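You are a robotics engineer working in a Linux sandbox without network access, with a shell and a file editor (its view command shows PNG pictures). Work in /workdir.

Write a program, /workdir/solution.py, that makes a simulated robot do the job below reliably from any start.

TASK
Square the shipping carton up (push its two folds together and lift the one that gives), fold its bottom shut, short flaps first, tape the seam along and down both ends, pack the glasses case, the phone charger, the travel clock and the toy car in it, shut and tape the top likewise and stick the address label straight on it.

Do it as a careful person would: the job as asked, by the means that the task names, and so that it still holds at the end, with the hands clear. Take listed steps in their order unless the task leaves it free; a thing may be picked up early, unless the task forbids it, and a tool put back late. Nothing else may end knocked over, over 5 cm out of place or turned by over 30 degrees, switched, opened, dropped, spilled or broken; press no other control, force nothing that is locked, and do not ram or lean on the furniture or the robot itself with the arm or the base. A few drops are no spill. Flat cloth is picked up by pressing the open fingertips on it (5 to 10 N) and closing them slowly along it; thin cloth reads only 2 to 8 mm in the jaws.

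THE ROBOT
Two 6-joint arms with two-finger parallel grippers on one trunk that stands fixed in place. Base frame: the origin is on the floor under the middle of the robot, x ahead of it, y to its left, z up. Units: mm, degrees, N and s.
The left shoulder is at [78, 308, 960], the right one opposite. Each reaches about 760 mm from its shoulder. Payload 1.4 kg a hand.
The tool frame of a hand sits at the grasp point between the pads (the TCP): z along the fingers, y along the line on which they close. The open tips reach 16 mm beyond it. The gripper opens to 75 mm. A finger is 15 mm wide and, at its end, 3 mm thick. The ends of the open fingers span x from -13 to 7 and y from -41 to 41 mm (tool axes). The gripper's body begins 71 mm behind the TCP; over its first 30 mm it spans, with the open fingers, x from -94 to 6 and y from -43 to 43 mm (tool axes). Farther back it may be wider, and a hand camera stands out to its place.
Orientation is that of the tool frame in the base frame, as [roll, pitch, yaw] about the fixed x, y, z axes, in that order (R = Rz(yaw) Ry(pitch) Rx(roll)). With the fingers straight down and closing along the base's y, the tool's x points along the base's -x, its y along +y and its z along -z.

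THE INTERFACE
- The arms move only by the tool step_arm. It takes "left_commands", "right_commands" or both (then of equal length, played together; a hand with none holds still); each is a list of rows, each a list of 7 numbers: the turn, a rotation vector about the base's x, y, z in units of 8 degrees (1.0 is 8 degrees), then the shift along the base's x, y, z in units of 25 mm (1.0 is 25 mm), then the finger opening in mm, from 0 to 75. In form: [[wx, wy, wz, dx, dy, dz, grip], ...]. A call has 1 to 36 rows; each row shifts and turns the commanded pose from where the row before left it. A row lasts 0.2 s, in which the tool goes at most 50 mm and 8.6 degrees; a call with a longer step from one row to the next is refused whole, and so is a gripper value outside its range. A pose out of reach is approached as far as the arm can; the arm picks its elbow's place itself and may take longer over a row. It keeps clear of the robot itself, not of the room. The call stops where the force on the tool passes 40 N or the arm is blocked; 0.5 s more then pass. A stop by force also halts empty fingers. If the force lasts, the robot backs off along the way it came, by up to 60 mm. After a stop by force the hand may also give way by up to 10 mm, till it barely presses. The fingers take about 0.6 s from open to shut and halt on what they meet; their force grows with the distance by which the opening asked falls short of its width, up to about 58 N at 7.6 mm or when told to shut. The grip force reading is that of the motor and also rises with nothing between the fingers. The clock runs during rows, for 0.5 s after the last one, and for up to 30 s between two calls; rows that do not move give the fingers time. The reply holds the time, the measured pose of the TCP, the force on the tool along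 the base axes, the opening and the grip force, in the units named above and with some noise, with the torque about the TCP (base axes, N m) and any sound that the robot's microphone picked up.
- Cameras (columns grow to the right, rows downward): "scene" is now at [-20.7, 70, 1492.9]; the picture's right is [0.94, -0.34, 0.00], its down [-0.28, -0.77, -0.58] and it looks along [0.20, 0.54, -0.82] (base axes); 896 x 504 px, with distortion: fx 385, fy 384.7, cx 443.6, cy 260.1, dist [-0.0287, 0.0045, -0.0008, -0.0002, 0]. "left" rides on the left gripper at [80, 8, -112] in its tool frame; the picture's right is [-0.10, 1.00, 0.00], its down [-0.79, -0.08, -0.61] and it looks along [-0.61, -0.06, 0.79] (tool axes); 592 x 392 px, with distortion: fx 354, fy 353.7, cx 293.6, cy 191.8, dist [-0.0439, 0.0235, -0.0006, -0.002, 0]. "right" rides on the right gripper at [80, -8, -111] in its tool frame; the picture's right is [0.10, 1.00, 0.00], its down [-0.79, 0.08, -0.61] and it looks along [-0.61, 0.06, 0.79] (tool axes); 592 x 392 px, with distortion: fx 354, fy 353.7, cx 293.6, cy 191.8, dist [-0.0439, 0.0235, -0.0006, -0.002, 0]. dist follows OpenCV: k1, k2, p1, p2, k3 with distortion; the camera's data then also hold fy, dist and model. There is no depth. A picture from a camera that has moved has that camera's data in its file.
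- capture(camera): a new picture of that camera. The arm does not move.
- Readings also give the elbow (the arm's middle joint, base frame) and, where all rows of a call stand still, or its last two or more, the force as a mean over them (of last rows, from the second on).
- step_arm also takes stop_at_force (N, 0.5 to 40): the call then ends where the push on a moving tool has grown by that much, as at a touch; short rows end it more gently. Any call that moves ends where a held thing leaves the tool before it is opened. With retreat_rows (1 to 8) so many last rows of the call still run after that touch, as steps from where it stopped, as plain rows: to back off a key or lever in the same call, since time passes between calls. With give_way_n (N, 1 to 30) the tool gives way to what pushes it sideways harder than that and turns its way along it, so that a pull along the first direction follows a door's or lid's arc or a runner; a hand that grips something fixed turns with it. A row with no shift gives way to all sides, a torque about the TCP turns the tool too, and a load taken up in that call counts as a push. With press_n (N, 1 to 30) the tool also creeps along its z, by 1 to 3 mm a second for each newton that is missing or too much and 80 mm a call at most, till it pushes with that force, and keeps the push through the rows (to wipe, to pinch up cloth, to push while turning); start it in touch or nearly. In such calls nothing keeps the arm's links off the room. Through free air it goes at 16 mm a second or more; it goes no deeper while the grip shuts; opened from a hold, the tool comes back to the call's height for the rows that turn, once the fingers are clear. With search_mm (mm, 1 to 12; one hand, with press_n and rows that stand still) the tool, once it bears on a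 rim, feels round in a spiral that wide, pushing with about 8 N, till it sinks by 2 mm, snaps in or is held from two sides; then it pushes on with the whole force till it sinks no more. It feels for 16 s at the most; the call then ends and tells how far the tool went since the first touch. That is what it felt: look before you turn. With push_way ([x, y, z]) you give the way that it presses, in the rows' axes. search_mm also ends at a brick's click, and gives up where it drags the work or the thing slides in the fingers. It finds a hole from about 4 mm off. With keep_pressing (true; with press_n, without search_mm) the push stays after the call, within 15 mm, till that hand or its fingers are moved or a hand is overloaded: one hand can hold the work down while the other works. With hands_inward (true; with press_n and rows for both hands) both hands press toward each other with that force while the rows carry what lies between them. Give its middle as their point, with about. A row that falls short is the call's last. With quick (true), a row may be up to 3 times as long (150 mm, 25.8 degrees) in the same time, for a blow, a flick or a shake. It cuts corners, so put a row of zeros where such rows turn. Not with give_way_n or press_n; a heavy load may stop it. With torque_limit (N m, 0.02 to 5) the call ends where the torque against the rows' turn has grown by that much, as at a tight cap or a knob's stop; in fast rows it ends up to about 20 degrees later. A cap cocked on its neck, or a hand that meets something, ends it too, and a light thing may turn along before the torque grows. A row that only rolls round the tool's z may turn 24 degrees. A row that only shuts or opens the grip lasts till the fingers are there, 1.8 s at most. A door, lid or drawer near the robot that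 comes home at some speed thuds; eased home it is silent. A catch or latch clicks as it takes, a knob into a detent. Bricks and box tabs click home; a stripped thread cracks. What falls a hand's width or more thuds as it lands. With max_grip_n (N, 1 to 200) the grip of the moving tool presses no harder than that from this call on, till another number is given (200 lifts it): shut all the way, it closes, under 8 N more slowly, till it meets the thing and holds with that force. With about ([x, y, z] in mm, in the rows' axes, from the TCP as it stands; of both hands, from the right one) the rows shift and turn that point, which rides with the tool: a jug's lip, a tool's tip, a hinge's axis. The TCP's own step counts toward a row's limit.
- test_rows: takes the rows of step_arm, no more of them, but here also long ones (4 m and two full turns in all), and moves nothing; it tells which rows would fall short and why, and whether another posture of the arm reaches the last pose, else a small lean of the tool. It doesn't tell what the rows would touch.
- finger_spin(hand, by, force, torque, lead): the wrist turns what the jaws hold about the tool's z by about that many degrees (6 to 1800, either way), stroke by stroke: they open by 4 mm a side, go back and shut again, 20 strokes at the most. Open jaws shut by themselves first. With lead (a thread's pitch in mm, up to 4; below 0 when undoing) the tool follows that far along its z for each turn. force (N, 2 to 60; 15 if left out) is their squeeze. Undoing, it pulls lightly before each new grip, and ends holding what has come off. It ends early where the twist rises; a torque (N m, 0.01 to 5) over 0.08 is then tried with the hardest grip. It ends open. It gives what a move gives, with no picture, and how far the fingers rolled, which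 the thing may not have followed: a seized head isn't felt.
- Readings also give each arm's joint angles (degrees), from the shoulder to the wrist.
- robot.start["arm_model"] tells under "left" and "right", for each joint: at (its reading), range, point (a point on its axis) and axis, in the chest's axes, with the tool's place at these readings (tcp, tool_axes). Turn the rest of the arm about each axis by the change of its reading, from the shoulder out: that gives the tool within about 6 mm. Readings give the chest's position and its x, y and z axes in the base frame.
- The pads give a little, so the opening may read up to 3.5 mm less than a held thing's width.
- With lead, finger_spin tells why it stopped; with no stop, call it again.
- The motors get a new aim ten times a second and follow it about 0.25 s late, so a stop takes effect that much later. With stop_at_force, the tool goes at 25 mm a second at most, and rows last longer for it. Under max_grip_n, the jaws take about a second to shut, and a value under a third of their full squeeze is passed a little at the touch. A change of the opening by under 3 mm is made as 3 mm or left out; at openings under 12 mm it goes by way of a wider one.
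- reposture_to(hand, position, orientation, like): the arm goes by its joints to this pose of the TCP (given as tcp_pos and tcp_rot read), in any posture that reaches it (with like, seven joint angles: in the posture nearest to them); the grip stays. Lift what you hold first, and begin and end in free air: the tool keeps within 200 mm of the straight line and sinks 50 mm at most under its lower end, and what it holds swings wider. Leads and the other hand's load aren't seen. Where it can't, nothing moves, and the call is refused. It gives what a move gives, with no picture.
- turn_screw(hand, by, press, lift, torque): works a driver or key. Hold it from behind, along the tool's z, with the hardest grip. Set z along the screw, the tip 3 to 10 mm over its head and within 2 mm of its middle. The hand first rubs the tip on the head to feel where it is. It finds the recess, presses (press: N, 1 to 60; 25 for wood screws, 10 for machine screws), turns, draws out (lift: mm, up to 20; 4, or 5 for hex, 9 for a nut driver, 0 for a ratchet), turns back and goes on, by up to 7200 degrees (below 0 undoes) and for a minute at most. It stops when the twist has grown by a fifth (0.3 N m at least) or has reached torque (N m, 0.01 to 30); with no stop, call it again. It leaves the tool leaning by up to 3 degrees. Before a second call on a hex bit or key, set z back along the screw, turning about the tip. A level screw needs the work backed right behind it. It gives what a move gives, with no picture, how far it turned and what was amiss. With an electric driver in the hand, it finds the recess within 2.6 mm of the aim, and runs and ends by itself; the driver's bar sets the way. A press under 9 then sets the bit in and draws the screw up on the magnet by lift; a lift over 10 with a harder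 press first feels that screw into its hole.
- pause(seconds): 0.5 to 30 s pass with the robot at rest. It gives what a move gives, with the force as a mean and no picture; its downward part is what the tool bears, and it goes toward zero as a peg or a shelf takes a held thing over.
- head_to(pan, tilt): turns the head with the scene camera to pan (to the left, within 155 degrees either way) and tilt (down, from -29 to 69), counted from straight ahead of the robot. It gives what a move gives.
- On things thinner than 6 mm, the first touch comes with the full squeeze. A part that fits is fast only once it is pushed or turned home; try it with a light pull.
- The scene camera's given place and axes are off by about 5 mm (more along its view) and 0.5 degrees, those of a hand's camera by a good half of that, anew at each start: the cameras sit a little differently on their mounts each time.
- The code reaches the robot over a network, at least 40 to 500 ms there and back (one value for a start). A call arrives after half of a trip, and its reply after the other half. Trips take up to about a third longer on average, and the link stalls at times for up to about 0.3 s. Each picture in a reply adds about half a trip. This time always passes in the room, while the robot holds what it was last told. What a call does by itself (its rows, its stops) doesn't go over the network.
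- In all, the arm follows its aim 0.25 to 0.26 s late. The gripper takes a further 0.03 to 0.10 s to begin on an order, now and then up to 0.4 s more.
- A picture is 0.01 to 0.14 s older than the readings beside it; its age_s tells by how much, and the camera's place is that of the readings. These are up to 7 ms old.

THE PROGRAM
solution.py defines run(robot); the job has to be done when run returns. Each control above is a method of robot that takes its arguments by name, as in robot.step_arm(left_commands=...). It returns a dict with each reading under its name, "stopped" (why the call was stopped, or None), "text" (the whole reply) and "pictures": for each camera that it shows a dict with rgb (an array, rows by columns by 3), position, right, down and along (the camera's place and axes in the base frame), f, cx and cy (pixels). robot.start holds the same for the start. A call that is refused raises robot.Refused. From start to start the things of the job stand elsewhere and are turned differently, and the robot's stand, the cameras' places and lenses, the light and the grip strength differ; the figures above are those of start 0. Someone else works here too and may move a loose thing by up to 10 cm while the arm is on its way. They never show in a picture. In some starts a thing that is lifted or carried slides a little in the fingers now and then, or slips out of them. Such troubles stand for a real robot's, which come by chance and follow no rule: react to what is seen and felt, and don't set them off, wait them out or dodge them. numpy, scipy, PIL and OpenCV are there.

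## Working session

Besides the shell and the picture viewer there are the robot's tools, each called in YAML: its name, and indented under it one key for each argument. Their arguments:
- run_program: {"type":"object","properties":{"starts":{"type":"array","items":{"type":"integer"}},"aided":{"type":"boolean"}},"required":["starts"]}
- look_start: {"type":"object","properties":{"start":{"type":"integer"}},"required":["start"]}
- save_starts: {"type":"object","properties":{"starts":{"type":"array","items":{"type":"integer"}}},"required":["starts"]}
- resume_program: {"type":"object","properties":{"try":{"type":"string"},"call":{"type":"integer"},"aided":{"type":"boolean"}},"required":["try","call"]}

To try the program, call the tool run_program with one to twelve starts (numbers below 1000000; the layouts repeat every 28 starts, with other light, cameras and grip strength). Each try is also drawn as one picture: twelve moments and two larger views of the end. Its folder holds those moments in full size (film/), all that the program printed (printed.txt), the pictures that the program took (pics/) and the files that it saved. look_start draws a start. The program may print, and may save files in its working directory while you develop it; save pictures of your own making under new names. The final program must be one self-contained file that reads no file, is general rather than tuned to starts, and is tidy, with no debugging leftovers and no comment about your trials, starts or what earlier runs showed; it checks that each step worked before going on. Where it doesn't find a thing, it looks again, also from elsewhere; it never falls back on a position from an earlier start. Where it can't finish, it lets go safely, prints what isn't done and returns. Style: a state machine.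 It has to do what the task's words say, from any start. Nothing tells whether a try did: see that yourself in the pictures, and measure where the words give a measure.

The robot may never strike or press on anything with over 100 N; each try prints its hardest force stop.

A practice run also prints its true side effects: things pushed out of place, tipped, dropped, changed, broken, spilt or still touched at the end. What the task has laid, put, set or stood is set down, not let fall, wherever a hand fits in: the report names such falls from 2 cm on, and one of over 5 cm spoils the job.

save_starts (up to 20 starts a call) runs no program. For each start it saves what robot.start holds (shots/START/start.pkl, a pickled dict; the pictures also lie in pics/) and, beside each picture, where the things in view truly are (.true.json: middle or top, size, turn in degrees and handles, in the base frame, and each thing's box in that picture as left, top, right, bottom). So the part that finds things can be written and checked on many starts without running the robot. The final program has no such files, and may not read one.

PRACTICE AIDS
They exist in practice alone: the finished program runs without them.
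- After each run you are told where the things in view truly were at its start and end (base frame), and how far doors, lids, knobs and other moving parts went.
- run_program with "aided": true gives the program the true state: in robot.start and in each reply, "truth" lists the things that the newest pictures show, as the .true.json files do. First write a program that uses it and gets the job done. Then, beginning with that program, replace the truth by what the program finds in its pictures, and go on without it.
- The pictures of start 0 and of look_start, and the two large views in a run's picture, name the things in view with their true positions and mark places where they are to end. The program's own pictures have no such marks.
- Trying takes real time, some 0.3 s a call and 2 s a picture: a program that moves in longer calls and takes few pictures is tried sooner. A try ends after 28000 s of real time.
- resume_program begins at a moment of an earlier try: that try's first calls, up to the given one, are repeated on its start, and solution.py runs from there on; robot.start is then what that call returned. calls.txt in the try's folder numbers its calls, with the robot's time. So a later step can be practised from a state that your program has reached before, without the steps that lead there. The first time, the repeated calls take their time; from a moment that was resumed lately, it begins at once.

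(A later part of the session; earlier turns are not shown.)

run_program:
  starts: [129,138,139,141,142,143,144,145,146,147,148,149]
  aided: true

```text
start 129: the program ran to its end; ended at 2097 s after 802 calls; force stops 0; side effects: none; picture: runs/127_start129/film.png
truly, at the start (base frame, mm): shipping carton middle [499.0, 9.0, 742.0], turned -78.0 degrees; glasses case middle [363.0, -372.0, 762.0], turned 3.0 degrees; shipping carton inside top [455.0, -1.0, 818.0], turned -78.0 degrees; phone charger middle [288.0, -465.0, 758.0], turned -3.0 degrees; travel clock middle [363.0, -466.0, 772.0], turned 6.0 degrees; toy car middle [441.0, -465.0, 763.0], turned 4.0 degrees; address label middle [574.0, -423.0, 815.0], turned -84.0 degrees; lost property tray middle [364.0, -418.0, 747.0], turned 1.0 degrees; shipping carton left bottom flap middle [409.0, 25.0, 748.0], turned to 0.0 degrees (shut 90.0, open 0.0); shipping carton front bottom flap middle [412.0, -10.0, 742.0], turned to 0.0 degrees (shut 90.0, open 0.0); shipping carton left wall middle [492.0, 43.0, 748.0], turned to 2.0 degrees (shut 90.0, open 0.0); shipping carton back bottom flap middle [443.0, -156.0, 751.0], turned to 0.0 degrees (shut 90.0, open 0.0); label feeder middle [600.0, -420.0, 777.0], turned -84.0 degrees; shipping carton right bottom flap middle [454.0, -190.0, 744.0], turned to -0.0 degrees (shut 90.0, open 0.0); shipping carton left top flap middle [575.0, 61.0, 748.0], turned to 0.0 degrees (shut 90.0, open 0.0); shipping carton back wall middle [530.0, -138.0, 751.0], turned to 178.0 degrees (shut 90.0, open 0.0)
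truly, at the end (base frame, mm): address label middle [447.0, -73.0, 845.0], turned -154.0 degrees
truly, parts that move: shipping carton left bottom flap turns from 90 (shut) to 0 (open) degrees: 0 at the start, 0 to 163.9 on the way, 89.7 at the end; shipping carton front bottom flap turns from 90 (shut) to 0 (open) degrees: 0 at the start, -0.6 to 90.3 on the way, 90 at the end; shipping carton left wall turns from 90 (shut) to 0 (open) degrees: 2 at the start, 2 to 135 on the way, 91.8 at the end; shipping carton back bottom flap turns from 90 (shut) to 0 (open) degrees: 0 at the start, -9.2 to 90.3 on the way, 90 at the end; shipping carton right bottom flap turns from 90 (shut) to 0 (open) degrees: -0 at the start, -0 to 162.4 on the way, 89.7 at the end; shipping carton left top flap turns from 90 (shut) to 0 (open) degrees: 0 at the start, 0 to 134.1 on the way, 90 at the end; shipping carton back wall turns from 90 (shut) to 0 (open) degrees: 178 at the start, 45 to 178 on the way, 88.2 at the end; shipping carton front top flap turns from 90 (shut) to 0 (open) degrees: 0 at the start, -2 to 90.3 on the way, 90.1 at the end
228 tape the tape has not stuck all the way
335 tape the arm was stopped (stopped in row 8 (left hand):
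435 pack the arm was stopped (stopped in row 5 (right hand)

start 138: the program ran to its end; ended at 1718 s after 672 calls; force stops 0; side effects: none; picture: runs/127_start138/film.png
truly, at the start (base frame, mm): shipping carton middle [520.0, 21.0, 742.0], turned -94.0 degrees; glasses case middle [486.0, -403.0, 762.0], turned -73.0 degrees; shipping carton inside top [475.0, 25.0, 818.0], turned -94.0 degrees; phone charger middle [379.0, -351.0, 758.0], turned -79.0 degrees; travel clock middle [395.0, -425.0, 772.0], turned -70.0 degrees; toy car middle [415.0, -500.0, 763.0], turned -72.0 degrees; address label middle [665.0, -358.0, 815.0], turned -101.0 degrees; lost property tray middle [442.0, -415.0, 747.0], turned -75.0 degrees; shipping carton left bottom flap middle [438.0, 63.0, 748.0], turned to 0.0 degrees (shut 90.0, open 0.0); shipping carton front bottom flap middle [431.0, 28.0, 742.0], turned to 0.0 degrees (shut 90.0, open 0.0); shipping carton right bottom flap middle [422.0, -157.0, 744.0], turned to -0.0 degrees (shut 90.0, open 0.0); shipping carton back bottom flap middle [420.0, -122.0, 751.0], turned to 0.0 degrees (shut 90.0, open 0.0); shipping carton right wall middle [506.0, -163.0, 744.0], turned to 2.0 degrees (shut 90.0, open 0.0); shipping carton left wall middle [523.0, 56.0, 748.0], turned to 2.0 degrees (shut 90.0, open 0.0); shipping carton back wall middle [509.0, -128.0, 751.0], turned to 178.0 degrees (shut 90.0, open 0.0); shipping carton right top flap middle [591.0, -169.0, 744.0], turned to -0.0 degrees (shut 90.0, open 0.0)
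truly, at the end (base frame, mm): address label middle [399.0, -82.0, 845.0], turned -157.0 degrees
truly, parts that move: shipping carton left bottom flap turns from 90 (shut) to 0 (open) degrees: 0 at the start, -1.1 to 164.4 on the way, 89.7 at the end; shipping carton front bottom flap turns from 90 (shut) to 0 (open) degrees: 0 at the start, -1.2 to 90.4 on the way, 90 at the end; shipping carton right bottom flap turns from 90 (shut) to 0 (open) degrees: -0 at the start, -0.5 to 164.3 on the way, 89.7 at the end; shipping carton back bottom flap turns from 90 (shut) to 0 (open) degrees: 0 at the start, -7.4 to 90.4 on the way, 90 at the end; shipping carton right wall turns from 90 (shut) to 0 (open) degrees: 2 at the start, 2 to 89.3 on the way, 88.3 at the end; shipping carton left wall turns from 90 (shut) to 0 (open) degrees: 2 at the start, 2 to 135 on the way, 88.3 at the end; shipping carton back wall turns from 90 (shut) to 0 (open) degrees: 178 at the start, 45 to 178 on the way, 91.7 at the end; shipping carton right top flap turns from 90 (shut) to 0 (open) degrees: -0 at the start, -0.1 to 146.7 on the way, 90 at the end

start 139: the program ran to its end; ended at 1689 s after 709 calls; force stops 0; side effects: none; picture: runs/127_start139/film.png
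truly, at the start (base frame, mm): shipping carton middle [448.0, 25.0, 742.0], turned -88.0 degrees; glasses case middle [306.0, -433.0, 762.0], turned 170.0 degrees; shipping carton inside top [404.0, 24.0, 818.0], turned -88.0 degrees; phone charger middle [401.0, -361.0, 758.0], turned 164.0 degrees; travel clock middle [328.0, -342.0, 772.0], turned 173.0 degrees; toy car middle [252.0, -325.0, 763.0], turned 171.0 degrees; address label middle [514.0, -417.0, 815.0], turned -96.0 degrees; shipping carton left bottom flap middle [362.0, 58.0, 748.0], turned to 0.0 degrees (shut 90.0, open 0.0); shipping carton front bottom flap middle [359.0, 22.0, 742.0], turned to 0.0 degrees (shut 90.0, open 0.0); shipping carton back bottom flap middle [364.0, -127.0, 751.0], turned to 0.0 degrees (shut 90.0, open 0.0); shipping carton left wall middle [447.0, 60.0, 748.0], turned to 2.0 degrees (shut 90.0, open 0.0); shipping carton right bottom flap middle [369.0, -162.0, 744.0], turned to -0.0 degrees (shut 90.0, open 0.0); lost property tray middle [316.0, -388.0, 747.0], turned 168.0 degrees; shipping carton back wall middle [452.0, -125.0, 751.0], turned to 178.0 degrees (shut 90.0, open 0.0); shipping carton left top flap middle [532.0, 63.0, 748.0], turned to 0.0 degrees (shut 90.0, open 0.0); shipping carton front top flap middle [537.0, 28.0, 742.0], turned to 0.0 degrees (shut 90.0, open 0.0)
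truly, at the end (base frame, mm): shipping carton middle [519.0, 39.0, 792.0], turned -36.0 degrees; address label middle [428.0, -26.0, 845.0], turned -125.0 degrees
truly, parts that move: shipping carton left bottom flap turns from 90 (shut) to 0 (open) degrees: 0 at the start, -1.1 to 164.1 on the way, 89.7 at the end; shipping carton front bottom flap turns from 90 (shut) to 0 (open) degrees: 0 at the start, 0 to 90.3 on the way, 90 at the end; shipping carton back bottom flap turns from 90 (shut) to 0 (open) degrees: 0 at the start, -8.2 to 90.3 on the way, 90 at the end; shipping carton left wall turns from 90 (shut) to 0 (open) degrees: 2 at the start, 2 to 135 on the way, 87.5 at the end; shipping carton right bottom flap turns from 90 (shut) to 0 (open) degrees: -0 at the start, -0 to 164.3 on the way, 89.7 at the end; shipping carton back wall turns from 90 (shut) to 0 (open) degrees: 178 at the start, 45 to 178 on the way, 92.5 at the end; shipping carton left top flap turns from 90 (shut) to 0 (open) degrees: 0 at the start, 0 to 131.8 on the way, 90 at the end; shipping carton front top flap turns from 90 (shut) to 0 (open) degrees: 0 at the start, -0.7 to 90.3 on the way, 90.2 at the end

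start 141: the program ran to its end; ended at 1854 s after 722 calls; force stops 0; side effects: none; picture: runs/127_start141/film.png
truly, at the start (base frame, mm): glasses case middle [306.0, -437.0, 762.0], turned -122.0 degrees; shipping carton inside top [504.0, -52.0, 818.0], turned -124.0 degrees; phone charger middle [274.0, -322.0, 758.0], turned -128.0 degrees; travel clock middle [229.0, -383.0, 772.0], turned -119.0 degrees; toy car middle [185.0, -448.0, 763.0], turned -121.0 degrees; address label middle [447.0, -502.0, 815.0], turned -124.0 degrees; lost property tray middle [267.0, -412.0, 747.0], turned -124.0 degrees; shipping carton right bottom flap middle [367.0, -183.0, 744.0], turned to -0.0 degrees (shut 90.0, open 0.0); shipping carton back bottom flap middle [383.0, -152.0, 751.0], turned to 0.0 degrees (shut 90.0, open 0.0); shipping carton right wall middle [437.0, -231.0, 744.0], turned to 2.0 degrees (shut 90.0, open 0.0); shipping carton front bottom flap middle [467.0, -27.0, 742.0], turned to 0.0 degrees (shut 90.0, open 0.0); shipping carton back wall middle [457.0, -201.0, 751.0], turned to 178.0 degrees (shut 90.0, open 0.0); shipping carton left bottom flap middle [490.0, 0.0, 748.0], turned to 0.0 degrees (shut 90.0, open 0.0); shipping carton right top flap middle [508.0, -278.0, 744.0], turned to -0.0 degrees (shut 90.0, open 0.0); shipping carton back top flap middle [531.0, -251.0, 751.0], turned to 0.0 degrees (shut 90.0, open 0.0); label feeder middle [468.0, -516.0, 777.0], turned -124.0 degrees
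truly, at the end (base frame, mm): shipping carton middle [616.0, -94.0, 792.0], turned -137.0 degrees; shipping carton inside top [564.0, -37.0, 748.0], turned -137.0 degrees; address label middle [510.0, -44.0, 845.0], turned -47.0 degrees
truly, parts that move: shipping carton right bottom flap turns from 90 (shut) to 0 (open) degrees: -0 at the start, -1.1 to 164.6 on the way, 89.7 at the end; shipping carton back bottom flap turns from 90 (shut) to 0 (open) degrees: 0 at the start, -6.4 to 90.3 on the way, 90 at the end; shipping carton right wall turns from 90 (shut) to 0 (open) degrees: 2 at the start, 2 to 90.7 on the way, 87.4 at the end; shipping carton front bottom flap turns from 90 (shut) to 0 (open) degrees: 0 at the start, -4.1 to 90.3 on the way, 90 at the end; shipping carton back wall turns from 90 (shut) to 0 (open) degrees: 178 at the start, 45 to 178 on the way, 92.6 at the end; shipping carton left bottom flap turns from 90 (shut) to 0 (open) degrees: 0 at the start, -1.5 to 164 on the way, 89.7 at the end; shipping carton right top flap turns from 90 (shut) to 0 (open) degrees: -0 at the start, -0 to 161.6 on the way, 89.9 at the end; shipping carton back top flap turns from 90 (shut) to 0 (open) degrees: 0 at the start, -6 to 90.3 on the way, 90.2 at the end
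109 fold_short_flaps the carton is out of square

start 142: the program ran to its end; ended at 1748 s after 704 calls; force stops 0; side effects: none; picture: runs/127_start142/film.png
truly, at the start (base frame, mm): shipping carton middle [483.0, 195.0, 742.0], turned -57.0 degrees; glasses case middle [618.0, -253.0, 762.0], turned -74.0 degrees; shipping carton inside top [446.0, 171.0, 818.0], turned -57.0 degrees; phone charger middle [511.0, -200.0, 758.0], turned -80.0 degrees; travel clock middle [526.0, -274.0, 772.0], turned -71.0 degrees; toy car middle [546.0, -350.0, 763.0], turned -73.0 degrees; shipping carton left bottom flap middle [393.0, 179.0, 748.0], turned to 0.0 degrees (shut 90.0, open 0.0); shipping carton front bottom flap middle [408.0, 148.0, 742.0], turned to 0.0 degrees (shut 90.0, open 0.0); shipping carton back bottom flap middle [489.0, 21.0, 751.0], turned to 0.0 degrees (shut 90.0, open 0.0); shipping carton right bottom flap middle [511.0, -6.0, 744.0], turned to -0.0 degrees (shut 90.0, open 0.0); shipping carton left wall middle [464.0, 225.0, 748.0], turned to 2.0 degrees (shut 90.0, open 0.0); lost property tray middle [573.0, -264.0, 747.0], turned -76.0 degrees; shipping carton back wall middle [564.0, 69.0, 751.0], turned to 178.0 degrees (shut 90.0, open 0.0); shipping carton left top flap middle [536.0, 271.0, 748.0], turned to 0.0 degrees (shut 90.0, open 0.0); shipping carton front top flap middle [558.0, 243.0, 742.0], turned to 0.0 degrees (shut 90.0, open 0.0)
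truly, at the end (base frame, mm): shipping carton middle [608.0, 62.0, 792.0], turned -51.0 degrees; address label middle [504.0, 34.0, 845.0], turned -140.0 degrees
truly, parts that move: shipping carton left bottom flap turns from 90 (shut) to 0 (open) degrees: 0 at the start, -0.9 to 164 on the way, 89.7 at the end; shipping carton front bottom flap turns from 90 (shut) to 0 (open) degrees: 0 at the start, -0.1 to 90.4 on the way, 90 at the end; shipping carton back bottom flap turns from 90 (shut) to 0 (open) degrees: 0 at the start, -8.1 to 90.3 on the way, 90 at the end; shipping carton right bottom flap turns from 90 (shut) to 0 (open) degrees: -0 at the start, -1.9 to 165 on the way, 89.7 at the end; shipping carton left wall turns from 90 (shut) to 0 (open) degrees: 2 at the start, 2 to 135 on the way, 91 at the end; shipping carton back wall turns from 90 (shut) to 0 (open) degrees: 178 at the start, 45 to 178 on the way, 89 at the end; shipping carton left top flap turns from 90 (shut) to 0 (open) degrees: 0 at the start, 0 to 131.3 on the way, 90 at the end; shipping carton front top flap turns from 90 (shut) to 0 (open) degrees: 0 at the start, 0 to 90.3 on the way, 90.2 at the end

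start 143: the program ran to its end; ended at 1783 s after 743 calls; force stops 0; side effects: none; picture: runs/127_start143/film.png
truly, at the start (base frame, mm): glasses case middle [478.0, -279.0, 762.0], turned -87.0 degrees; shipping carton inside top [429.0, 145.0, 818.0], turned -112.0 degrees; phone charger middle [386.0, -203.0, 758.0], turned -93.0 degrees; travel clock middle [383.0, -278.0, 772.0], turned -84.0 degrees; toy car middle [385.0, -356.0, 763.0], turned -86.0 degrees; address label middle [600.0, -232.0, 815.0], turned -75.0 degrees; shipping carton back bottom flap middle [332.0, 23.0, 751.0], turned to 0.0 degrees (shut 90.0, open 0.0); shipping carton front bottom flap middle [388.0, 162.0, 742.0], turned to 0.0 degrees (shut 90.0, open 0.0); shipping carton back wall middle [414.0, -10.0, 751.0], turned to 178.0 degrees (shut 90.0, open 0.0); shipping carton left bottom flap middle [404.0, 193.0, 748.0], turned to 0.0 degrees (shut 90.0, open 0.0); shipping carton right wall middle [401.0, -43.0, 744.0], turned to 2.0 degrees (shut 90.0, open 0.0); shipping carton left wall middle [483.0, 162.0, 748.0], turned to 2.0 degrees (shut 90.0, open 0.0); shipping carton back top flap middle [497.0, -43.0, 751.0], turned to 0.0 degrees (shut 90.0, open 0.0); shipping carton right top flap middle [480.0, -74.0, 744.0], turned to -0.0 degrees (shut 90.0, open 0.0); lost property tray middle [432.0, -280.0, 747.0], turned -89.0 degrees; shipping carton front top flap middle [552.0, 96.0, 742.0], turned to 0.0 degrees (shut 90.0, open 0.0)
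truly, at the end (base frame, mm): shipping carton middle [598.0, 21.0, 792.0], turned -57.0 degrees; address label middle [494.0, 1.0, 845.0], turned -146.0 degrees
truly, parts that move: shipping carton back bottom flap turns from 90 (shut) to 0 (open) degrees: 0 at the start, -6.9 to 90.5 on the way, 90 at the end; shipping carton front bottom flap turns from 90 (shut) to 0 (open) degrees: 0 at the start, -1.3 to 90.4 on the way, 90 at the end; shipping carton back wall turns from 90 (shut) to 0 (open) degrees: 178 at the start, 45 to 178 on the way, 91.3 at the end; shipping carton left bottom flap turns from 90 (shut) to 0 (open) degrees: 0 at the start, -1.3 to 164.4 on the way, 89.7 at the end; shipping carton right wall turns from 90 (shut) to 0 (open) degrees: 2 at the start, 2 to 89.9 on the way, 88.7 at the end; shipping carton left wall turns from 90 (shut) to 0 (open) degrees: 2 at the start, 2 to 135 on the way, 88.7 at the end; shipping carton back top flap turns from 90 (shut) to 0 (open) degrees: 0 at the start, -5.6 to 90.3 on the way, 90.3 at the end; shipping carton right top flap turns from 90 (shut) to 0 (open) degrees: -0 at the start, -0.2 to 146.7 on the way, 90 at the end
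618 tape the arm was stopped (stopped in row 7 (left hand):

start 144: the program ran to its end; ended at 2328 s after 821 calls; force stops 0; side effects: none; picture: runs/127_start144/film.png
truly, at the start (base frame, mm): shipping carton middle [363.0, 254.0, 742.0], turned -48.0 degrees; glasses case middle [625.0, -87.0, 762.0], turned -50.0 degrees; shipping carton inside top [330.0, 224.0, 818.0], turned -48.0 degrees; phone charger middle [506.0, -83.0, 758.0], turned -56.0 degrees; travel clock middle [550.0, -144.0, 772.0], turned -47.0 degrees; toy car middle [598.0, -205.0, 763.0], turned -49.0 degrees; address label middle [754.0, -11.0, 815.0], turned -55.0 degrees; shipping carton front bottom flap middle [297.0, 195.0, 742.0], turned to 0.0 degrees (shut 90.0, open 0.0); shipping carton left bottom flap middle [277.0, 223.0, 748.0], turned to 0.0 degrees (shut 90.0, open 0.0); shipping carton left wall middle [340.0, 280.0, 748.0], turned to 2.0 degrees (shut 90.0, open 0.0); shipping carton back bottom flap middle [398.0, 83.0, 751.0], turned to 0.0 degrees (shut 90.0, open 0.0); shipping carton back wall middle [464.0, 143.0, 751.0], turned to 178.0 degrees (shut 90.0, open 0.0); shipping carton right bottom flap middle [424.0, 60.0, 744.0], turned to -0.0 degrees (shut 90.0, open 0.0); shipping carton front top flap middle [429.0, 314.0, 742.0], turned to 0.0 degrees (shut 90.0, open 0.0); shipping carton left top flap middle [403.0, 337.0, 748.0], turned to 0.0 degrees (shut 90.0, open 0.0); shipping carton back top flap middle [530.0, 202.0, 751.0], turned to 0.0 degrees (shut 90.0, open 0.0)
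truly, at the end (base frame, mm): address label middle [465.0, 188.0, 845.0], turned -107.0 degrees
truly, parts that move: shipping carton front bottom flap turns from 90 (shut) to 0 (open) degrees: 0 at the start, -1.4 to 90.3 on the way, 90 at the end; shipping carton left bottom flap turns from 90 (shut) to 0 (open) degrees: 0 at the start, -0.4 to 164.4 on the way, 89.7 at the end; shipping carton left wall turns from 90 (shut) to 0 (open) degrees: 2 at the start, 2 to 135 on the way, 87.4 at the end; shipping carton back bottom flap turns from 90 (shut) to 0 (open) degrees: 0 at the start, -7.5 to 90.4 on the way, 90 at the end; shipping carton back wall turns from 90 (shut) to 0 (open) degrees: 178 at the start, 45 to 178 on the way, 92.6 at the end; shipping carton right bottom flap turns from 90 (shut) to 0 (open) degrees: -0 at the start, -0 to 166.5 on the way, 89.7 at the end; shipping carton front top flap turns from 90 (shut) to 0 (open) degrees: 0 at the start, -1.4 to 90.3 on the way, 90.2 at the end; shipping carton left top flap turns from 90 (shut) to 0 (open) degrees: 0 at the start, -5.4 to 133.5 on the way, 90 at the end
113 fold_short_flaps the carton is out of square
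423 pack the arm was stopped (stopped in row 3 (right hand)

start 145: the program ran to its end; ended at 2007 s after 850 calls; force stops 0; side effects: none; picture: runs/127_start145/film.png
truly, at the start (base frame, mm): glasses case middle [234.0, -360.0, 762.0], turned 92.0 degrees; phone charger middle [324.0, -438.0, 758.0], turned 86.0 degrees; travel clock middle [328.0, -363.0, 772.0], turned 95.0 degrees; toy car middle [328.0, -285.0, 763.0], turned 93.0 degrees; address label middle [496.0, -348.0, 815.0], turned -104.0 degrees; shipping carton back bottom flap middle [317.0, -40.0, 751.0], turned to 0.0 degrees (shut 90.0, open 0.0); shipping carton right bottom flap middle [313.0, -75.0, 744.0], turned to -0.0 degrees (shut 90.0, open 0.0); shipping carton front bottom flap middle [354.0, 105.0, 742.0], turned to 0.0 degrees (shut 90.0, open 0.0); shipping carton back wall middle [404.0, -62.0, 751.0], turned to 178.0 degrees (shut 90.0, open 0.0); lost property tray middle [280.0, -361.0, 747.0], turned 90.0 degrees; shipping carton left bottom flap middle [366.0, 138.0, 748.0], turned to 0.0 degrees (shut 90.0, open 0.0); shipping carton right wall middle [395.0, -96.0, 744.0], turned to 2.0 degrees (shut 90.0, open 0.0); shipping carton left wall middle [448.0, 118.0, 748.0], turned to 2.0 degrees (shut 90.0, open 0.0); label feeder middle [521.0, -354.0, 777.0], turned -104.0 degrees; shipping carton back top flap middle [490.0, -83.0, 751.0], turned to 0.0 degrees (shut 90.0, open 0.0); shipping carton right top flap middle [477.0, -116.0, 744.0], turned to -0.0 degrees (shut 90.0, open 0.0)
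truly, at the end (base frame, mm): shipping carton middle [539.0, 157.0, 792.0], turned 6.0 degrees; address label middle [503.0, 107.0, 845.0], turned -83.0 degrees
truly, parts that move: shipping carton back bottom flap turns from 90 (shut) to 0 (open) degrees: 0 at the start, -6.1 to 90.3 on the way, 90 at the end; shipping carton right bottom flap turns from 90 (shut) to 0 (open) degrees: -0 at the start, -1.1 to 163.5 on the way, 89.7 at the end; shipping carton front bottom flap turns from 90 (shut) to 0 (open) degrees: 0 at the start, -0.4 to 90.3 on the way, 90 at the end; shipping carton back wall turns from 90 (shut) to 0 (open) degrees: 178 at the start, 45 to 178 on the way, 89.5 at the end; shipping carton left bottom flap turns from 90 (shut) to 0 (open) degrees: 0 at the start, -0.2 to 165.5 on the way, 89.7 at the end; shipping carton right wall turns from 90 (shut) to 0 (open) degrees: 2 at the start, 2 to 135 on the way, 90.5 at the end; shipping carton left wall turns from 90 (shut) to 0 (open) degrees: 2 at the start, 2 to 135 on the way, 90.5 at the end; shipping carton back top flap turns from 90 (shut) to 0 (open) degrees: 0 at the start, -3.8 to 90.3 on the way, 90.2 at the end
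389 pack the arm was stopped (out of reach)
668 tape the arm was stopped (out of reach)
707 tape the arm was stopped (out of reach)

start 146: the program ran to its end; ended at 1922 s after 818 calls; force stops 0; side effects: none; picture: runs/127_start146/film.png
truly, at the start (base frame, mm): glasses case middle [545.0, -399.0, 762.0], turned -113.0 degrees; shipping carton inside top [483.0, 43.0, 818.0], turned -101.0 degrees; phone charger middle [496.0, -291.0, 758.0], turned -119.0 degrees; travel clock middle [461.0, -358.0, 772.0], turned -110.0 degrees; toy car middle [427.0, -428.0, 763.0], turned -112.0 degrees; address label middle [718.0, -343.0, 815.0], turned -68.0 degrees; shipping carton front bottom flap middle [440.0, 51.0, 742.0], turned to 0.0 degrees (shut 90.0, open 0.0); shipping carton left bottom flap middle [450.0, 85.0, 748.0], turned to 0.0 degrees (shut 90.0, open 0.0); shipping carton right bottom flap middle [408.0, -131.0, 744.0], turned to -0.0 degrees (shut 90.0, open 0.0); shipping carton back bottom flap middle [411.0, -96.0, 751.0], turned to 0.0 degrees (shut 90.0, open 0.0); shipping carton right wall middle [491.0, -147.0, 744.0], turned to 2.0 degrees (shut 90.0, open 0.0); lost property tray middle [503.0, -380.0, 747.0], turned -115.0 degrees; shipping carton back wall middle [498.0, -113.0, 751.0], turned to 178.0 degrees (shut 90.0, open 0.0); shipping carton left wall middle [534.0, 69.0, 748.0], turned to 2.0 degrees (shut 90.0, open 0.0); shipping carton right top flap middle [575.0, -164.0, 744.0], turned to -0.0 degrees (shut 90.0, open 0.0); shipping carton back top flap middle [585.0, -130.0, 751.0], turned to 0.0 degrees (shut 90.0, open 0.0)
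truly, at the end (base frame, mm): shipping carton middle [592.0, 9.0, 792.0], turned -58.0 degrees; address label middle [517.0, -81.0, 845.0], turned 34.0 degrees
truly, parts that move: shipping carton front bottom flap turns from 90 (shut) to 0 (open) degrees: 0 at the start, -4.3 to 90.3 on the way, 90 at the end; shipping carton left bottom flap turns from 90 (shut) to 0 (open) degrees: 0 at the start, -0.5 to 162.9 on the way, 89.7 at the end; shipping carton right bottom flap turns from 90 (shut) to 0 (open) degrees: -0 at the start, -1 to 163.3 on the way, 89.7 at the end; shipping carton back bottom flap turns from 90 (shut) to 0 (open) degrees: 0 at the start, -5.9 to 90.3 on the way, 90 at the end; shipping carton right wall turns from 90 (shut) to 0 (open) degrees: 2 at the start, 2 to 90.5 on the way, 90.4 at the end; shipping carton back wall turns from 90 (shut) to 0 (open) degrees: 178 at the start, 45 to 178 on the way, 89.6 at the end; shipping carton left wall turns from 90 (shut) to 0 (open) degrees: 2 at the start, 2 to 135 on the way, 90.4 at the end; shipping carton right top flap turns from 90 (shut) to 0 (open) degrees: -0 at the start, -0 to 136.6 on the way, 90 at the end
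125 fold_short_flaps the carton is out of square
263 tape the tape has not stuck all the way
618 tape the arm was stopped (out of reach)

start 147: the program ran to its end; ended at 1922 s after 777 calls; force stops 0; side effects: none; picture: runs/127_start147/film.png
truly, at the start (base frame, mm): shipping carton middle [499.0, 232.0, 742.0], turned -80.0 degrees; glasses case middle [507.0, -178.0, 762.0], turned 102.0 degrees; shipping carton inside top [455.0, 224.0, 818.0], turned -80.0 degrees; phone charger middle [610.0, -239.0, 758.0], turned 96.0 degrees; travel clock middle [600.0, -164.0, 772.0], turned 105.0 degrees; toy car middle [587.0, -87.0, 763.0], turned 103.0 degrees; address label middle [732.0, -203.0, 815.0], turned -65.0 degrees; shipping carton front bottom flap middle [411.0, 216.0, 742.0], turned to 0.0 degrees (shut 90.0, open 0.0); shipping carton left bottom flap middle [409.0, 251.0, 748.0], turned to 0.0 degrees (shut 90.0, open 0.0); shipping carton back bottom flap middle [438.0, 69.0, 751.0], turned to 0.0 degrees (shut 90.0, open 0.0); shipping carton right bottom flap middle [448.0, 35.0, 744.0], turned to -0.0 degrees (shut 90.0, open 0.0); shipping carton left wall middle [492.0, 267.0, 748.0], turned to 2.0 degrees (shut 90.0, open 0.0); shipping carton back wall middle [526.0, 85.0, 751.0], turned to 178.0 degrees (shut 90.0, open 0.0); lost property tray middle [553.0, -170.0, 747.0], turned 100.0 degrees; shipping carton left top flap middle [576.0, 282.0, 748.0], turned to 0.0 degrees (shut 90.0, open 0.0); shipping carton front top flap middle [586.0, 248.0, 742.0], turned to 0.0 degrees (shut 90.0, open 0.0)
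truly, at the end (base frame, mm): shipping carton middle [612.0, 206.0, 792.0], turned -39.0 degrees; address label middle [515.0, 154.0, 845.0], turned -129.0 degrees
truly, parts that move: shipping carton front bottom flap turns from 90 (shut) to 0 (open) degrees: 0 at the start, -2.3 to 90.4 on the way, 90 at the end; shipping carton left bottom flap turns from 90 (shut) to 0 (open) degrees: 0 at the start, -0.1 to 164.7 on the way, 89.7 at the end; shipping carton back bottom flap turns from 90 (shut) to 0 (open) degrees: 0 at the start, -6.3 to 90.4 on the way, 90 at the end; shipping carton right bottom flap turns from 90 (shut) to 0 (open) degrees: -0 at the start, -0 to 164.7 on the way, 89.7 at the end; shipping carton left wall turns from 90 (shut) to 0 (open) degrees: 2 at the start, 2 to 135 on the way, 88.3 at the end; shipping carton back wall turns from 90 (shut) to 0 (open) degrees: 178 at the start, 45 to 178 on the way, 91.7 at the end; shipping carton left top flap turns from 90 (shut) to 0 (open) degrees: 0 at the start, 0 to 131.7 on the way, 90 at the end; shipping carton front top flap turns from 90 (shut) to 0 (open) degrees: 0 at the start, -1.3 to 90.3 on the way, 90.1 at the end
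239 tape the tape has not stuck all the way

start 148: the program ran to its end; ended at 1889 s after 703 calls; force stops 0; side effects: none; picture: runs/127_start148/film.png
truly, at the start (base frame, mm): shipping carton middle [462.0, 203.0, 742.0], turned -75.0 degrees; glasses case middle [516.0, -234.0, 762.0], turned 29.0 degrees; phone charger middle [488.0, -350.0, 758.0], turned 23.0 degrees; travel clock middle [557.0, -319.0, 772.0], turned 32.0 degrees; toy car middle [626.0, -284.0, 763.0], turned 30.0 degrees; address label middle [702.0, -152.0, 815.0], turned -78.0 degrees; shipping carton front bottom flap middle [376.0, 181.0, 742.0], turned to 0.0 degrees (shut 90.0, open 0.0); shipping carton back bottom flap middle [414.0, 36.0, 751.0], turned to 0.0 degrees (shut 90.0, open 0.0); shipping carton left bottom flap middle [371.0, 216.0, 748.0], turned to 0.0 degrees (shut 90.0, open 0.0); shipping carton right bottom flap middle [427.0, 3.0, 744.0], turned to -0.0 degrees (shut 90.0, open 0.0); shipping carton back wall middle [500.0, 58.0, 751.0], turned to 178.0 degrees (shut 90.0, open 0.0); shipping carton left wall middle [454.0, 237.0, 748.0], turned to 2.0 degrees (shut 90.0, open 0.0); shipping carton front top flap middle [548.0, 226.0, 742.0], turned to 0.0 degrees (shut 90.0, open 0.0); shipping carton left top flap middle [536.0, 259.0, 748.0], turned to 0.0 degrees (shut 90.0, open 0.0); shipping carton back top flap middle [586.0, 81.0, 751.0], turned to 0.0 degrees (shut 90.0, open 0.0); lost property tray middle [537.0, -275.0, 747.0], turned 27.0 degrees
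truly, at the end (base frame, mm): address label middle [502.0, 27.0, 845.0], turned -141.0 degrees
truly, parts that move: shipping carton front bottom flap turns from 90 (shut) to 0 (open) degrees: 0 at the start, 0 to 90.4 on the way, 90 at the end; shipping carton back bottom flap turns from 90 (shut) to 0 (open) degrees: 0 at the start, -7.2 to 90.4 on the way, 90 at the end; shipping carton left bottom flap turns from 90 (shut) to 0 (open) degrees: 0 at the start, -0.8 to 165.7 on the way, 89.7 at the end; shipping carton right bottom flap turns from 90 (shut) to 0 (open) degrees: -0 at the start, -0 to 165.9 on the way, 89.7 at the end; shipping carton back wall turns from 90 (shut) to 0 (open) degrees: 178 at the start, 45 to 178 on the way, 89 at the end; shipping carton left wall turns from 90 (shut) to 0 (open) degrees: 2 at the start, 2 to 135 on the way, 91 at the end; shipping carton front top flap turns from 90 (shut) to 0 (open) degrees: 0 at the start, -3.8 to 90.3 on the way, 90.2 at the end; shipping carton left top flap turns from 90 (shut) to 0 (open) degrees: 0 at the start, 0 to 132.2 on the way, 90 at the end

start 149: the program ran to its end; ended at 2038 s after 798 calls; force stops 0; side effects: none; picture: runs/127_start149/film.png
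truly, at the start (base frame, mm): shipping carton middle [457.0, 234.0, 742.0], turned -86.0 degrees; glasses case middle [465.0, -183.0, 762.0], turned -84.0 degrees; shipping carton inside top [412.0, 231.0, 818.0], turned -86.0 degrees; phone charger middle [369.0, -112.0, 758.0], turned -90.0 degrees; travel clock middle [371.0, -188.0, 772.0], turned -81.0 degrees; toy car middle [377.0, -266.0, 763.0], turned -83.0 degrees; address label middle [604.0, -231.0, 815.0], turned -71.0 degrees; shipping carton front bottom flap middle [368.0, 228.0, 742.0], turned to 0.0 degrees (shut 90.0, open 0.0); shipping carton left bottom flap middle [370.0, 264.0, 748.0], turned to 0.0 degrees (shut 90.0, open 0.0); shipping carton back bottom flap middle [378.0, 79.0, 751.0], turned to 0.0 degrees (shut 90.0, open 0.0); shipping carton left wall middle [455.0, 269.0, 748.0], turned to 2.0 degrees (shut 90.0, open 0.0); lost property tray middle [419.0, -186.0, 747.0], turned -86.0 degrees; shipping carton right bottom flap middle [384.0, 44.0, 744.0], turned to -0.0 degrees (shut 90.0, open 0.0); shipping carton back wall middle [467.0, 84.0, 751.0], turned to 178.0 degrees (shut 90.0, open 0.0); shipping carton right wall middle [469.0, 49.0, 744.0], turned to 2.0 degrees (shut 90.0, open 0.0); shipping carton left top flap middle [539.0, 275.0, 748.0], turned to 0.0 degrees (shut 90.0, open 0.0)
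truly, at the end (base frame, mm): shipping carton middle [513.0, 146.0, 792.0], turned -33.0 degrees; address label middle [425.0, 77.0, 845.0], turned -122.0 degrees
truly, parts that move: shipping carton front bottom flap turns from 90 (shut) to 0 (open) degrees: 0 at the start, -0.4 to 90.3 on the way, 90 at the end; shipping carton left bottom flap turns from 90 (shut) to 0 (open) degrees: 0 at the start, -0.2 to 162.9 on the way, 89.7 at the end; shipping carton back bottom flap turns from 90 (shut) to 0 (open) degrees: 0 at the start, -7.1 to 90.3 on the way, 90 at the end; shipping carton left wall turns from 90 (shut) to 0 (open) degrees: 2 at the start, 2 to 135 on the way, 88.6 at the end; shipping carton right bottom flap turns from 90 (shut) to 0 (open) degrees: -0 at the start, -0 to 165 on the way, 89.7 at the end; shipping carton back wall turns from 90 (shut) to 0 (open) degrees: 178 at the start, 45 to 178 on the way, 91.4 at the end; shipping carton right wall turns from 90 (shut) to 0 (open) degrees: 2 at the start, 2 to 92.4 on the way, 88.6 at the end; shipping carton left top flap turns from 90 (shut) to 0 (open) degrees: 0 at the start, -0.6 to 134 on the way, 90 at the end
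105 square_up the hands have no room
159 square_up the hands have no room
```

```bash
cd /workdir && for s in 129 146 147; do echo "#### $s"; grep -n "not stuck" -B16 runs/127_start$s/log.txt | cut -c1-150; done
```

```text
#### 129
118-  plan l 11/11 [48] r 25/23 [ 80  17 107 149]
119-207 tape r 3,-1,-4 p14 w0 kbf=53 C=411,-55,866/-52/90 R[22 12 72] b47 y-1
120-208 tape l -3,1,1 p0 w22 kbf=53 C=411,-54,866/-52/90 R[20 12 55] b47 y-1
121-  >> 212 heard: rip, rip, rip, rip
122-213 tape l 1,2,0 p0 w22  C=411,-54,866/-52/90 R[-132    1  -25] b57 y0
123-  >> 214 heard: snap, rip
124-214 feel l -1,9,-12 p4 w22  C=411,-54,866/-52/90 R[-127    4  -41] b54 y1
125-  feel [-4.   5.2 -0. ]
126-  >> 215 heard: rip, snap
127-216 tape l 2,0,-3 p0 w22 r 1,-1,-5 p0 w0  C=408,-55,866/-53/90 R[-149    1   10] b42 y1
128-221 put_ l 2,1,2 p0 w22  C=408,-55,866/-53/90
129-222 put_ l 2,0,1 p0 w60  C=408,-55,866/-53/90
130-  seen 224 (466 -3 -52.1) S c90 [90 90 90 90] -> (464 -6 -53.2) S c91 [90 90 90 90] 0.94 err [-5.  3.  1.] -0.2 
131-  seen 224 (466 -3 -52.1) S c90 [90 52 90 47] -> (464 -5 -53.2) S c90 [90 86 90 59] 0.82 err [-5.  3.  1.] -0.2 
132-  tape .#########
133-  plan l 25/25 [  0   0 180 230]
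134:SETBACK the tape has not stuck all the way ['tape', 'check_tape']
#### 146
144-  plan l 25/25 [48] r 25/23 [ 76  17 100 151]
145-247 tape r 3,1,-6 p14 w0 kbf=53 C=418,-111,866/-46/90 R[24 15 74] b47 y3
146-248 tape l 0,2,4 p0 w22 kbf=53 C=418,-111,866/-46/90 R[23 28 61] b48 y3
147-  >> 251 heard: rip, rip, rip, rip
148-252 tape l -1,-1,-1 p0 w22  C=418,-111,866/-46/90 R[-129   13  -23] b56 y2
149-  >> 253 heard: rip
150-253 feel l -2,9,-6 p4 w22  C=418,-111,866/-46/90 R[-125   19  -32] b54 y3
151-  feel [-4.4  4.9 -0. ]
152-  >> 254 heard: snap
153-255 tape l -3,-2,-1 p0 w22 r -1,0,-6 p0 w0  C=413,-113,866/-47/90 R[-150   13   15] b41 y4
154-259 put_ l 6,0,6 p0 w22  C=413,-113,866/-47/90
155-260 put_ l -1,0,0 p0 w60  C=413,-113,866/-47/90
156-  seen 262 (462 -60 -47.5) S c90 [90 90 90 90] -> (460 -62 -47.5) S c87 [90 90 90 90] 0.98 err [-12.   1.   1.] -0.5 
157-  seen 262 (462 -60 -47.5) S c90 [90 52 90 47] -> (460 -62 -47.5) S c87 [90 89 90 80] 0.96 err [-12.   2.   1.] -0.5 
158-  tape ##########
159-  tape .....###
160:SETBACK the tape has not stuck all the way ['tape', 'check_tape']
#### 147
124-  handle 8.5
125-  plan l 25/25 [48] r 25/20 [ 77  37  72 145]
126-220 tape r -5,-5,-7 p14 w0 kbf=53 C=454,50,866/-29/90 R[21 10 78] b47 y0
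127-221 tape l 1,1,9 p0 w22 kbf=53 C=454,50,866/-29/90 R[22 21 66] b48 y1
128-  >> 224 heard: rip, rip, rip, rip, rip
129-225 tape l 0,1,-2 p0 w22 ktf=3 C=455,51,866/-29/90 R[-125    9  -31] b55 y1
130-  >> 226 heard: snap, rip
131-226 feel l -8,7,-13 p4 w22 ktf=3 C=455,51,866/-29/90 R[-123   13  -41] b52 y2
132-  feel [-7.7  4.5 -0. ]
133-  >> 227 heard: rip, snap
134-228 tape l -3,-2,-3 p0 w22 r 0,-2,-9 p0 w0  C=453,49,866/-29/90 R[-154    8    7] b40 y1
135-235 put_ l 3,2,8 p0 w22  C=453,49,866/-29/90
136-236 put_ l 1,1,2 p0 w60  C=453,49,866/-29/90
137-  seen 238 (504 112 -30.2) S c90 [90 90 90 90] -> (505 111 -29.2) S c87 [90 90 90 90] 0.98 err [10. -2.  1.] -0.2 
138-  seen 238 (504 112 -30.2) S c90 [90 52 90 49] -> (504 111 -29.2) S c86 [90 90 90 81] 0.98 err [10. -2.  1.] -0.2 
139-  tape .#########
140:SETBACK the tape has not stuck all the way ['tape', 'check_tape']
```

```bash
cd /workdir && python3 dev/tp.py 127 | cut -c1-420; tail -qn1 runs/127_*/log.txt
```

```text
51 51
[[-31.  -29.  -24.  -20.  -18.  -15.   -7. ]
 [ 55.   55.   55.   56.   57.   57.   58. ]
 [-41.  -34.  -27.  -24.  -23.  -18.  -15. ]
 [ 52.   54.   54.5  55.   55.   57.   57. ]]
[((False, ' rip', ' rip, snap', False), 24), ((False, ' rip', ' rip, snap, rip, snap', False), 23), ((False, ' snap, rip', ' rip, snap', True), 2), ((False, ' rip', ' rip, snap, rip, snap, rip, snap', False), 1), ((False, ' rip', ' snap', True), 1)]
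Counter({'4': 51})
127_start129 214 -1,9,-12 4 [-132, 1, -25, 57] [-127, 4, -41, 54] False  snap, rip  rip, snap   tape .######### True
127_start146 253 -2,9,-6 4 [-129, 13, -23, 56] [-125, 19, -32, 54] False  rip  snap   tape ########## True
127_start147 226 -8,7,-13 4 [-125, 9, -31, 55] [-123, 13, -41, 52] False  snap, rip  rip, snap   tape .######### True
== stop end 802 2095.1
== stop end 672 1717.7
== stop end 709 1688.0
== stop end 722 1852.8
== stop end 704 1747.5
== stop end 743 1782.7
== stop end 821 2326.2
== stop end 850 2006.6
== stop end 818 1921.4
== stop end 777 1921.4
== stop end 703 1887.9
== stop end 798 2037.9
```

```bash
cd /workdir && for s in 145 146; do echo "#### $s"; grep -n "SETBACK.*out of reach" -B5 -A3 runs/127_start$s/log.txt | cut -c1-330; done; echo "### 149"; sed -n '/== square_up/,/== tip_over/p' runs/127_start149/log.txt | cut -c1-170 | head -70
```

```text
#### 145
222-  restate r [-1. -3.  0.] False
223-  found 386 car 0.70 [-1.  -4.9] -1
224-  plan r 12/5 [36 17  4  6  2  0 20]
225-  >> 389 right hand out of reach, approached as far as the arm can: row 4 (row 4: the arm would meet the robot's body; short by 6.0 mm and 0.0 degrees)
226-389 pack r 0,0,0 p0 w50  C=405,-9,792/113/90
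227:SETBACK the arm was stopped (out of reach) ['pack', 'reach', 'go']
228-== recover 389 t 945.5 cpu 321.8
229-391 reco l 0,1,0 p0 w65  C=405,-9,792/113/90
230-393 reco r 0,0,0 p0 w75  C=405,-9,792/113/90
--
390-  plan l 25/25 [48] r 25/21 [ 76  31  90 150]
391-  handle 5.2
392-  plan l 25/25 [48] r 25/22 [ 81  28  83 155]
393-  >> 668 right hand out of reach, approached as far as the arm can: row 7 (row 7: the arm would meet the other arm; short by 9.0 mm and 2.0 degrees)
394-668 tape r 0,0,0 p0 w0  C=535,41,792/-36/90 R[17 -2 31] b46 y0
395:SETBACK the arm was stopped (out of reach) ['tape', 'go']
396-== recover 668 t 1583.1 cpu 649.5
397-670 reco l 1,-1,0 p0 w22  C=535,41,792/-36/90 R[19 -2 32] b46 y0
398-672 reco r 5,5,7 p0 w25  C=536,37,792/-37/90 R[17  1 31] b46 y1
--
415-  restate r [ 1.  0. -2.] False
416-  handle 4.4
417-  plan l 25/25 [48] r 25/22 [ 74  26  85 145]
418-  >> 707 right hand out of reach, approached as far as the arm can: row 9 (row 9: the arm would meet the other arm; short by 7.0 mm and 1.0 degrees)
419-707 tape r 0,0,0 p0 w0  C=536,37,792/-37/90 R[17 -2 31] b46 y0
420:SETBACK the arm was stopped (out of reach) ['tape', 'go']
421-== recover 707 t 1650.2 cpu 653.7
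422-  restate l [ 2.  0. -1.] False
423-  >> 709 left hand out of reach, approached as far as the arm can: row 1 (row 1: the arm would meet the other arm; short by 9.0 mm and 1.0 degrees)
#### 146
383-  plan l 13/13 [48] r 25/21 [ 75  31 101 147]
384-  handle 6.6
385-  plan l 21/21 [48] r 25/23 [ 73  25  78 153]
386-  >> 618 right hand out of reach, approached as far as the arm can: row 11 (row 11: the arm would meet the other arm; short by 23.0 mm and 3.0 degrees)
387-618 tape r 0,0,0 p0 w0 ktf=53 ftf=77 ltf=89 C=444,-37,792/151/90 R[21 11 79] b47 y0
388:SETBACK the arm was stopped (out of reach) ['tape', 'go']
389-== recover 618 t 1413.2 cpu 476.0
390-  restate l [0. 0. 0.] True
391-620 reco l 0,0,0 p0 w22 ktf=53 ftf=77 ltf=89 C=444,-37,792/151/90 R[21 11 79] b47 y0
### 149
== square_up 53 t 84.4 cpu 11.2
  plan l 25/24 [121  -8  10  -8 177] r 25/24 [123  13   5 -11 151]
59 lead l -6,1,2 p6 w0 r -6,-7,0 p6 w0  C=457,234,742/-86/0
60 lead l -2,-1,1 p7 w0 r -7,-3,-1 p7 w0  C=381,224,742/-74/0
61 lead l 3,-2,-1 p0 w0 r -4,-2,-4 p0 w0  C=381,224,742/-74/0
  seen 63 (402 144 -71.0) L c2 [0 0 0 0] -> (406 148 -73.9) L c2 [0 0 0 0] 0.99 err [ 4. -4. -0.] 0.1 
  seen 63 (465 154 -86.6) L c2 [0 0 0 0] -> (487 174 -74.0) L c2 [0 0 0 0] 0.31 err [85. 22. -0.] 0.0 
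  plan l 25/25 [120   0   0   0 180] r 25/23 [124  15   1 -21 149]
70 lead l -3,2,1 p6 w0 r -5,-7,0 p6 w0  C=381,224,742/-74/0
71 lead l 1,4,1 p6 w0 r -2,-1,0 p7 w0  C=375,216,742/-49/0
72 lead l -1,2,-1 p0 w0 r 0,2,2 p0 w0  C=375,216,742/-49/0
  seen 74 (428 147 -44.4) L c2 [0 0 0 0] -> (428 155 -49.5) L c2 [0 0 0 0] 0.97 err [ 4. -4. -0.] -0.5 
  seen 74 (406 148 -73.9) L c2 [0 0 0 0] -> (428 155 -49.5) L c2 [0 0 0 0] 0.97 err [ 4. -4. -0.] -0.5 
  plan l 25/25 [120   0   0   0 180] r 25/25 [119   4   2  -6 159]
81 lead l -5,0,1 p6 w0 r -5,-4,0 p6 w0  C=375,216,742/-49/0
82 lead l 0,1,1 p6 w0 r -10,4,0 p6 w0  C=374,211,742/-47/0
83 lead l -2,2,-3 p0 w0 r -2,1,-4 p0 w0  C=374,211,742/-47/0
  seen 85 (432 139 -38.2) L c2 [0 0 0 0] -> (429 152 -47.5) L c2 [0 0 0 0] 0.98 err [ 4. -4. -0.] -0.5 
  seen 85 (428 155 -49.5) L c2 [0 0 0 0] -> (429 152 -47.5) L c2 [0 0 0 0] 0.98 err [ 4. -4. -0.] -0.5 
  plan l 25/25 [120   0   0   0 180] r 25/25 [118   3   2  -4 160]
92 lead l 0,-1,1 p6 w0 r -4,-5,0 p6 w0  C=374,211,742/-47/0
93 lead l 6,0,1 p6 w0 r -9,5,0 p6 w0  C=373,210,742/-47/0
94 lead l 2,0,2 p0 w0 r -3,1,-5 p0 w0  C=373,210,742/-47/0
  seen 96 (430 140 -37.8) L c2 [0 0 0 0] -> (429 151 -47.5) L c2 [0 0 0 0] 0.97 err [ 5. -3. -0.] -0.5 
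  seen 96 (429 152 -47.5) L c2 [0 0 0 0] -> (429 151 -47.5) L c2 [0 0 0 0] 0.97 err [ 5. -3. -0.] -0.5 
  plan l 25/25 [120   0   0   0 180] r 25/25 [120   4   3  -2 162]
101 lead l -4,1,1 p6 w0 r -5,-5,0 p6 w0  C=373,210,742/-47/0
102 lead l 1,0,1 p6 w0 r -10,4,0 p6 w0  C=373,210,742/-47/0
103 lead l -2,1,-5 p0 w0 r -2,2,-4 p0 w0  C=373,210,742/-47/0
  seen 105 (432 141 -38.2) L c2 [0 0 0 0] -> (429 151 -47.2) L c2 [0 0 0 0] 0.97 err [ 5. -4. -0.] -0.2 
  seen 105 (429 151 -47.5) L c2 [0 0 0 0] -> (429 151 -47.2) L c2 [0 0 0 0] 0.97 err [ 5. -4. -0.] -0.2 
SETBACK the hands have no room ['square_up', 'g', 'plan']
== recover 105 t 208.5 cpu 44.5
107 reco l 0,-2,0 p0 w25  C=373,210,742/-47/0
109 reco r 0,2,-2 p0 w25  C=373,210,742/-47/0
110 back l -3,0,2 p0 w25  C=373,210,742/-47/0
111 back r -2,1,1 p0 w25  C=373,210,742/-47/0
  seen 113 (429 151 -47.2) L c2 [0 0 0 0] -> (429 151 -47.1) L c2 [0 0 0 0] 0.98 err [ 5. -4. -0.] -0.1 
== square_up 113 t 216.7 cpu 44.7
  plan l 25/25 [120   0   0   0 180] r 25/25 [123   4   3  -6 158]
118 lead l -3,2,1 p6 w0 r -5,-7,0 p6 w0  C=373,210,742/-47/0
119 lead l 1,-2,1 p6 w0 r -14,1,0 p6 w0  C=373,210,742/-47/0
120 lead l -1,-1,-2 p0 w0 r -3,0,-3 p0 w0  C=373,210,742/-47/0
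  seen 122 (432 149 -39.7) L c2 [0 0 0 0] -> (429 151 -47.1) L c2 [0 0 0 0] 0.98 err [ 5. -4. -0.] -0.1 
  seen 122 (429 151 -47.1) L c2 [0 0 0 0] -> (429 151 -47.1) L c2 [0 0 0 0] 0.98 err [ 5. -4. -0.] -0.1 
  plan l 25/25 [120   0   0   0 180] r 25/25 [123   4   3  -6 158]
126 lead l -2,-1,1 p6 w0 r -3,-7,0 p6 w0  C=373,210,742/-47/0
127 lead l 3,-3,1 p6 w0 r -14,5,0 p6 w0  C=373,210,742/-47/0
128 lead l -1,-3,-3 p0 w0 r -3,1,-3 p0 w0  C=373,209,742/-47/0
  seen 130 (432 145 -37.8) L c2 [0 0 0 0] -> (429 151 -47.0) L c2 [0 0 0 0] 0.98 err [ 5. -3. -0.] 0.0 
  seen 130 (429 151 -47.1) L c2 [0 0 0 0] -> (429 151 -47.0) L c2 [0 0 0 0] 0.98 err [ 5. -3. -0.] 0.0 
  plan l 25/25 [120   0   0   0 180] r 25/25 [124   3   2 -11 168]
136 lead l -2,-1,1 p6 w0 r -3,-5,0 p6 w0  C=373,209,742/-47/0
137 lead l 0,-1,1 p6 w0 r -7,2,0 p6 w0  C=373,209,742/-47/0
138 lead l -1,0,-3 p0 w0 r -2,2,0 p0 w0  C=373,209,742/-47/0
  seen 140 (433 144 -39.6) L c2 [0 0 0 0] -> (429 151 -46.8) L c2 [0 0 0 0] 0.98 err [ 4. -4. -0.] 0.2 
  seen 140 (429 151 -47.0) L c2 [0 0 0 0] -> (429 151 -46.8) L c2 [0 0 0 0] 0.98 err [ 4. -4. -0.] 0.2 
  plan l 25/25 [120   0   0   0 180] r 25/25 [124   3   2 -11 168]
144 lead l -3,0,1 p6 w0 r -3,-6,0 p6 w0  C=373,209,742/-47/0
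145 lead l -1,-1,1 p6 w0 r -12,4,0 p6 w0  C=373,209,742/-47/0
146 lead l 1,-2,-2 p0 w0 r -3,-1,-6 p0 w0  C=373,209,742/-47/0
  seen 148 (433 144 -39.6) L c2 [0 0 0 0] -> (429 151 -46.9) L c2 [0 0 0 0] 0.98 err [ 5. -4. -0.] 0.1 
  seen 148 (429 151 -46.8) L c2 [0 0 0 0] -> (429 151 -46.9) L c2 [0 0 0 0] 0.97 err [ 5. -4. -0.] 0.1 
  plan l 25/25 [120   0   0   0 180] r 25/25 [124   3   2 -11 168]
155 lead l -2,0,1 p6 w0 r -3,-5,0 p6 w0  C=373,209,742/-47/0
156 lead l 0,0,1 p6 w0 r -8,2,0 p6 w0  C=373,209,742/-47/0
157 lead l 0,0,-2 p0 w0 r -1,2,2 p0 w0  C=373,209,742/-47/0
  seen 159 (434 144 -39.6) L c2 [0 0 0 0] -> (429 151 -46.8) L c2 [0 0 0 0] 0.98 err [ 5. -4. -0.] 0.2 
  seen 159 (429 151 -46.9) L c2 [0 0 0 0] -> (429 151 -46.8) L c2 [0 0 0 0] 0.98 err [ 5. -4. -0.] 0.2 
SETBACK the hands have no room ['square_up', 'g', 'plan']
```

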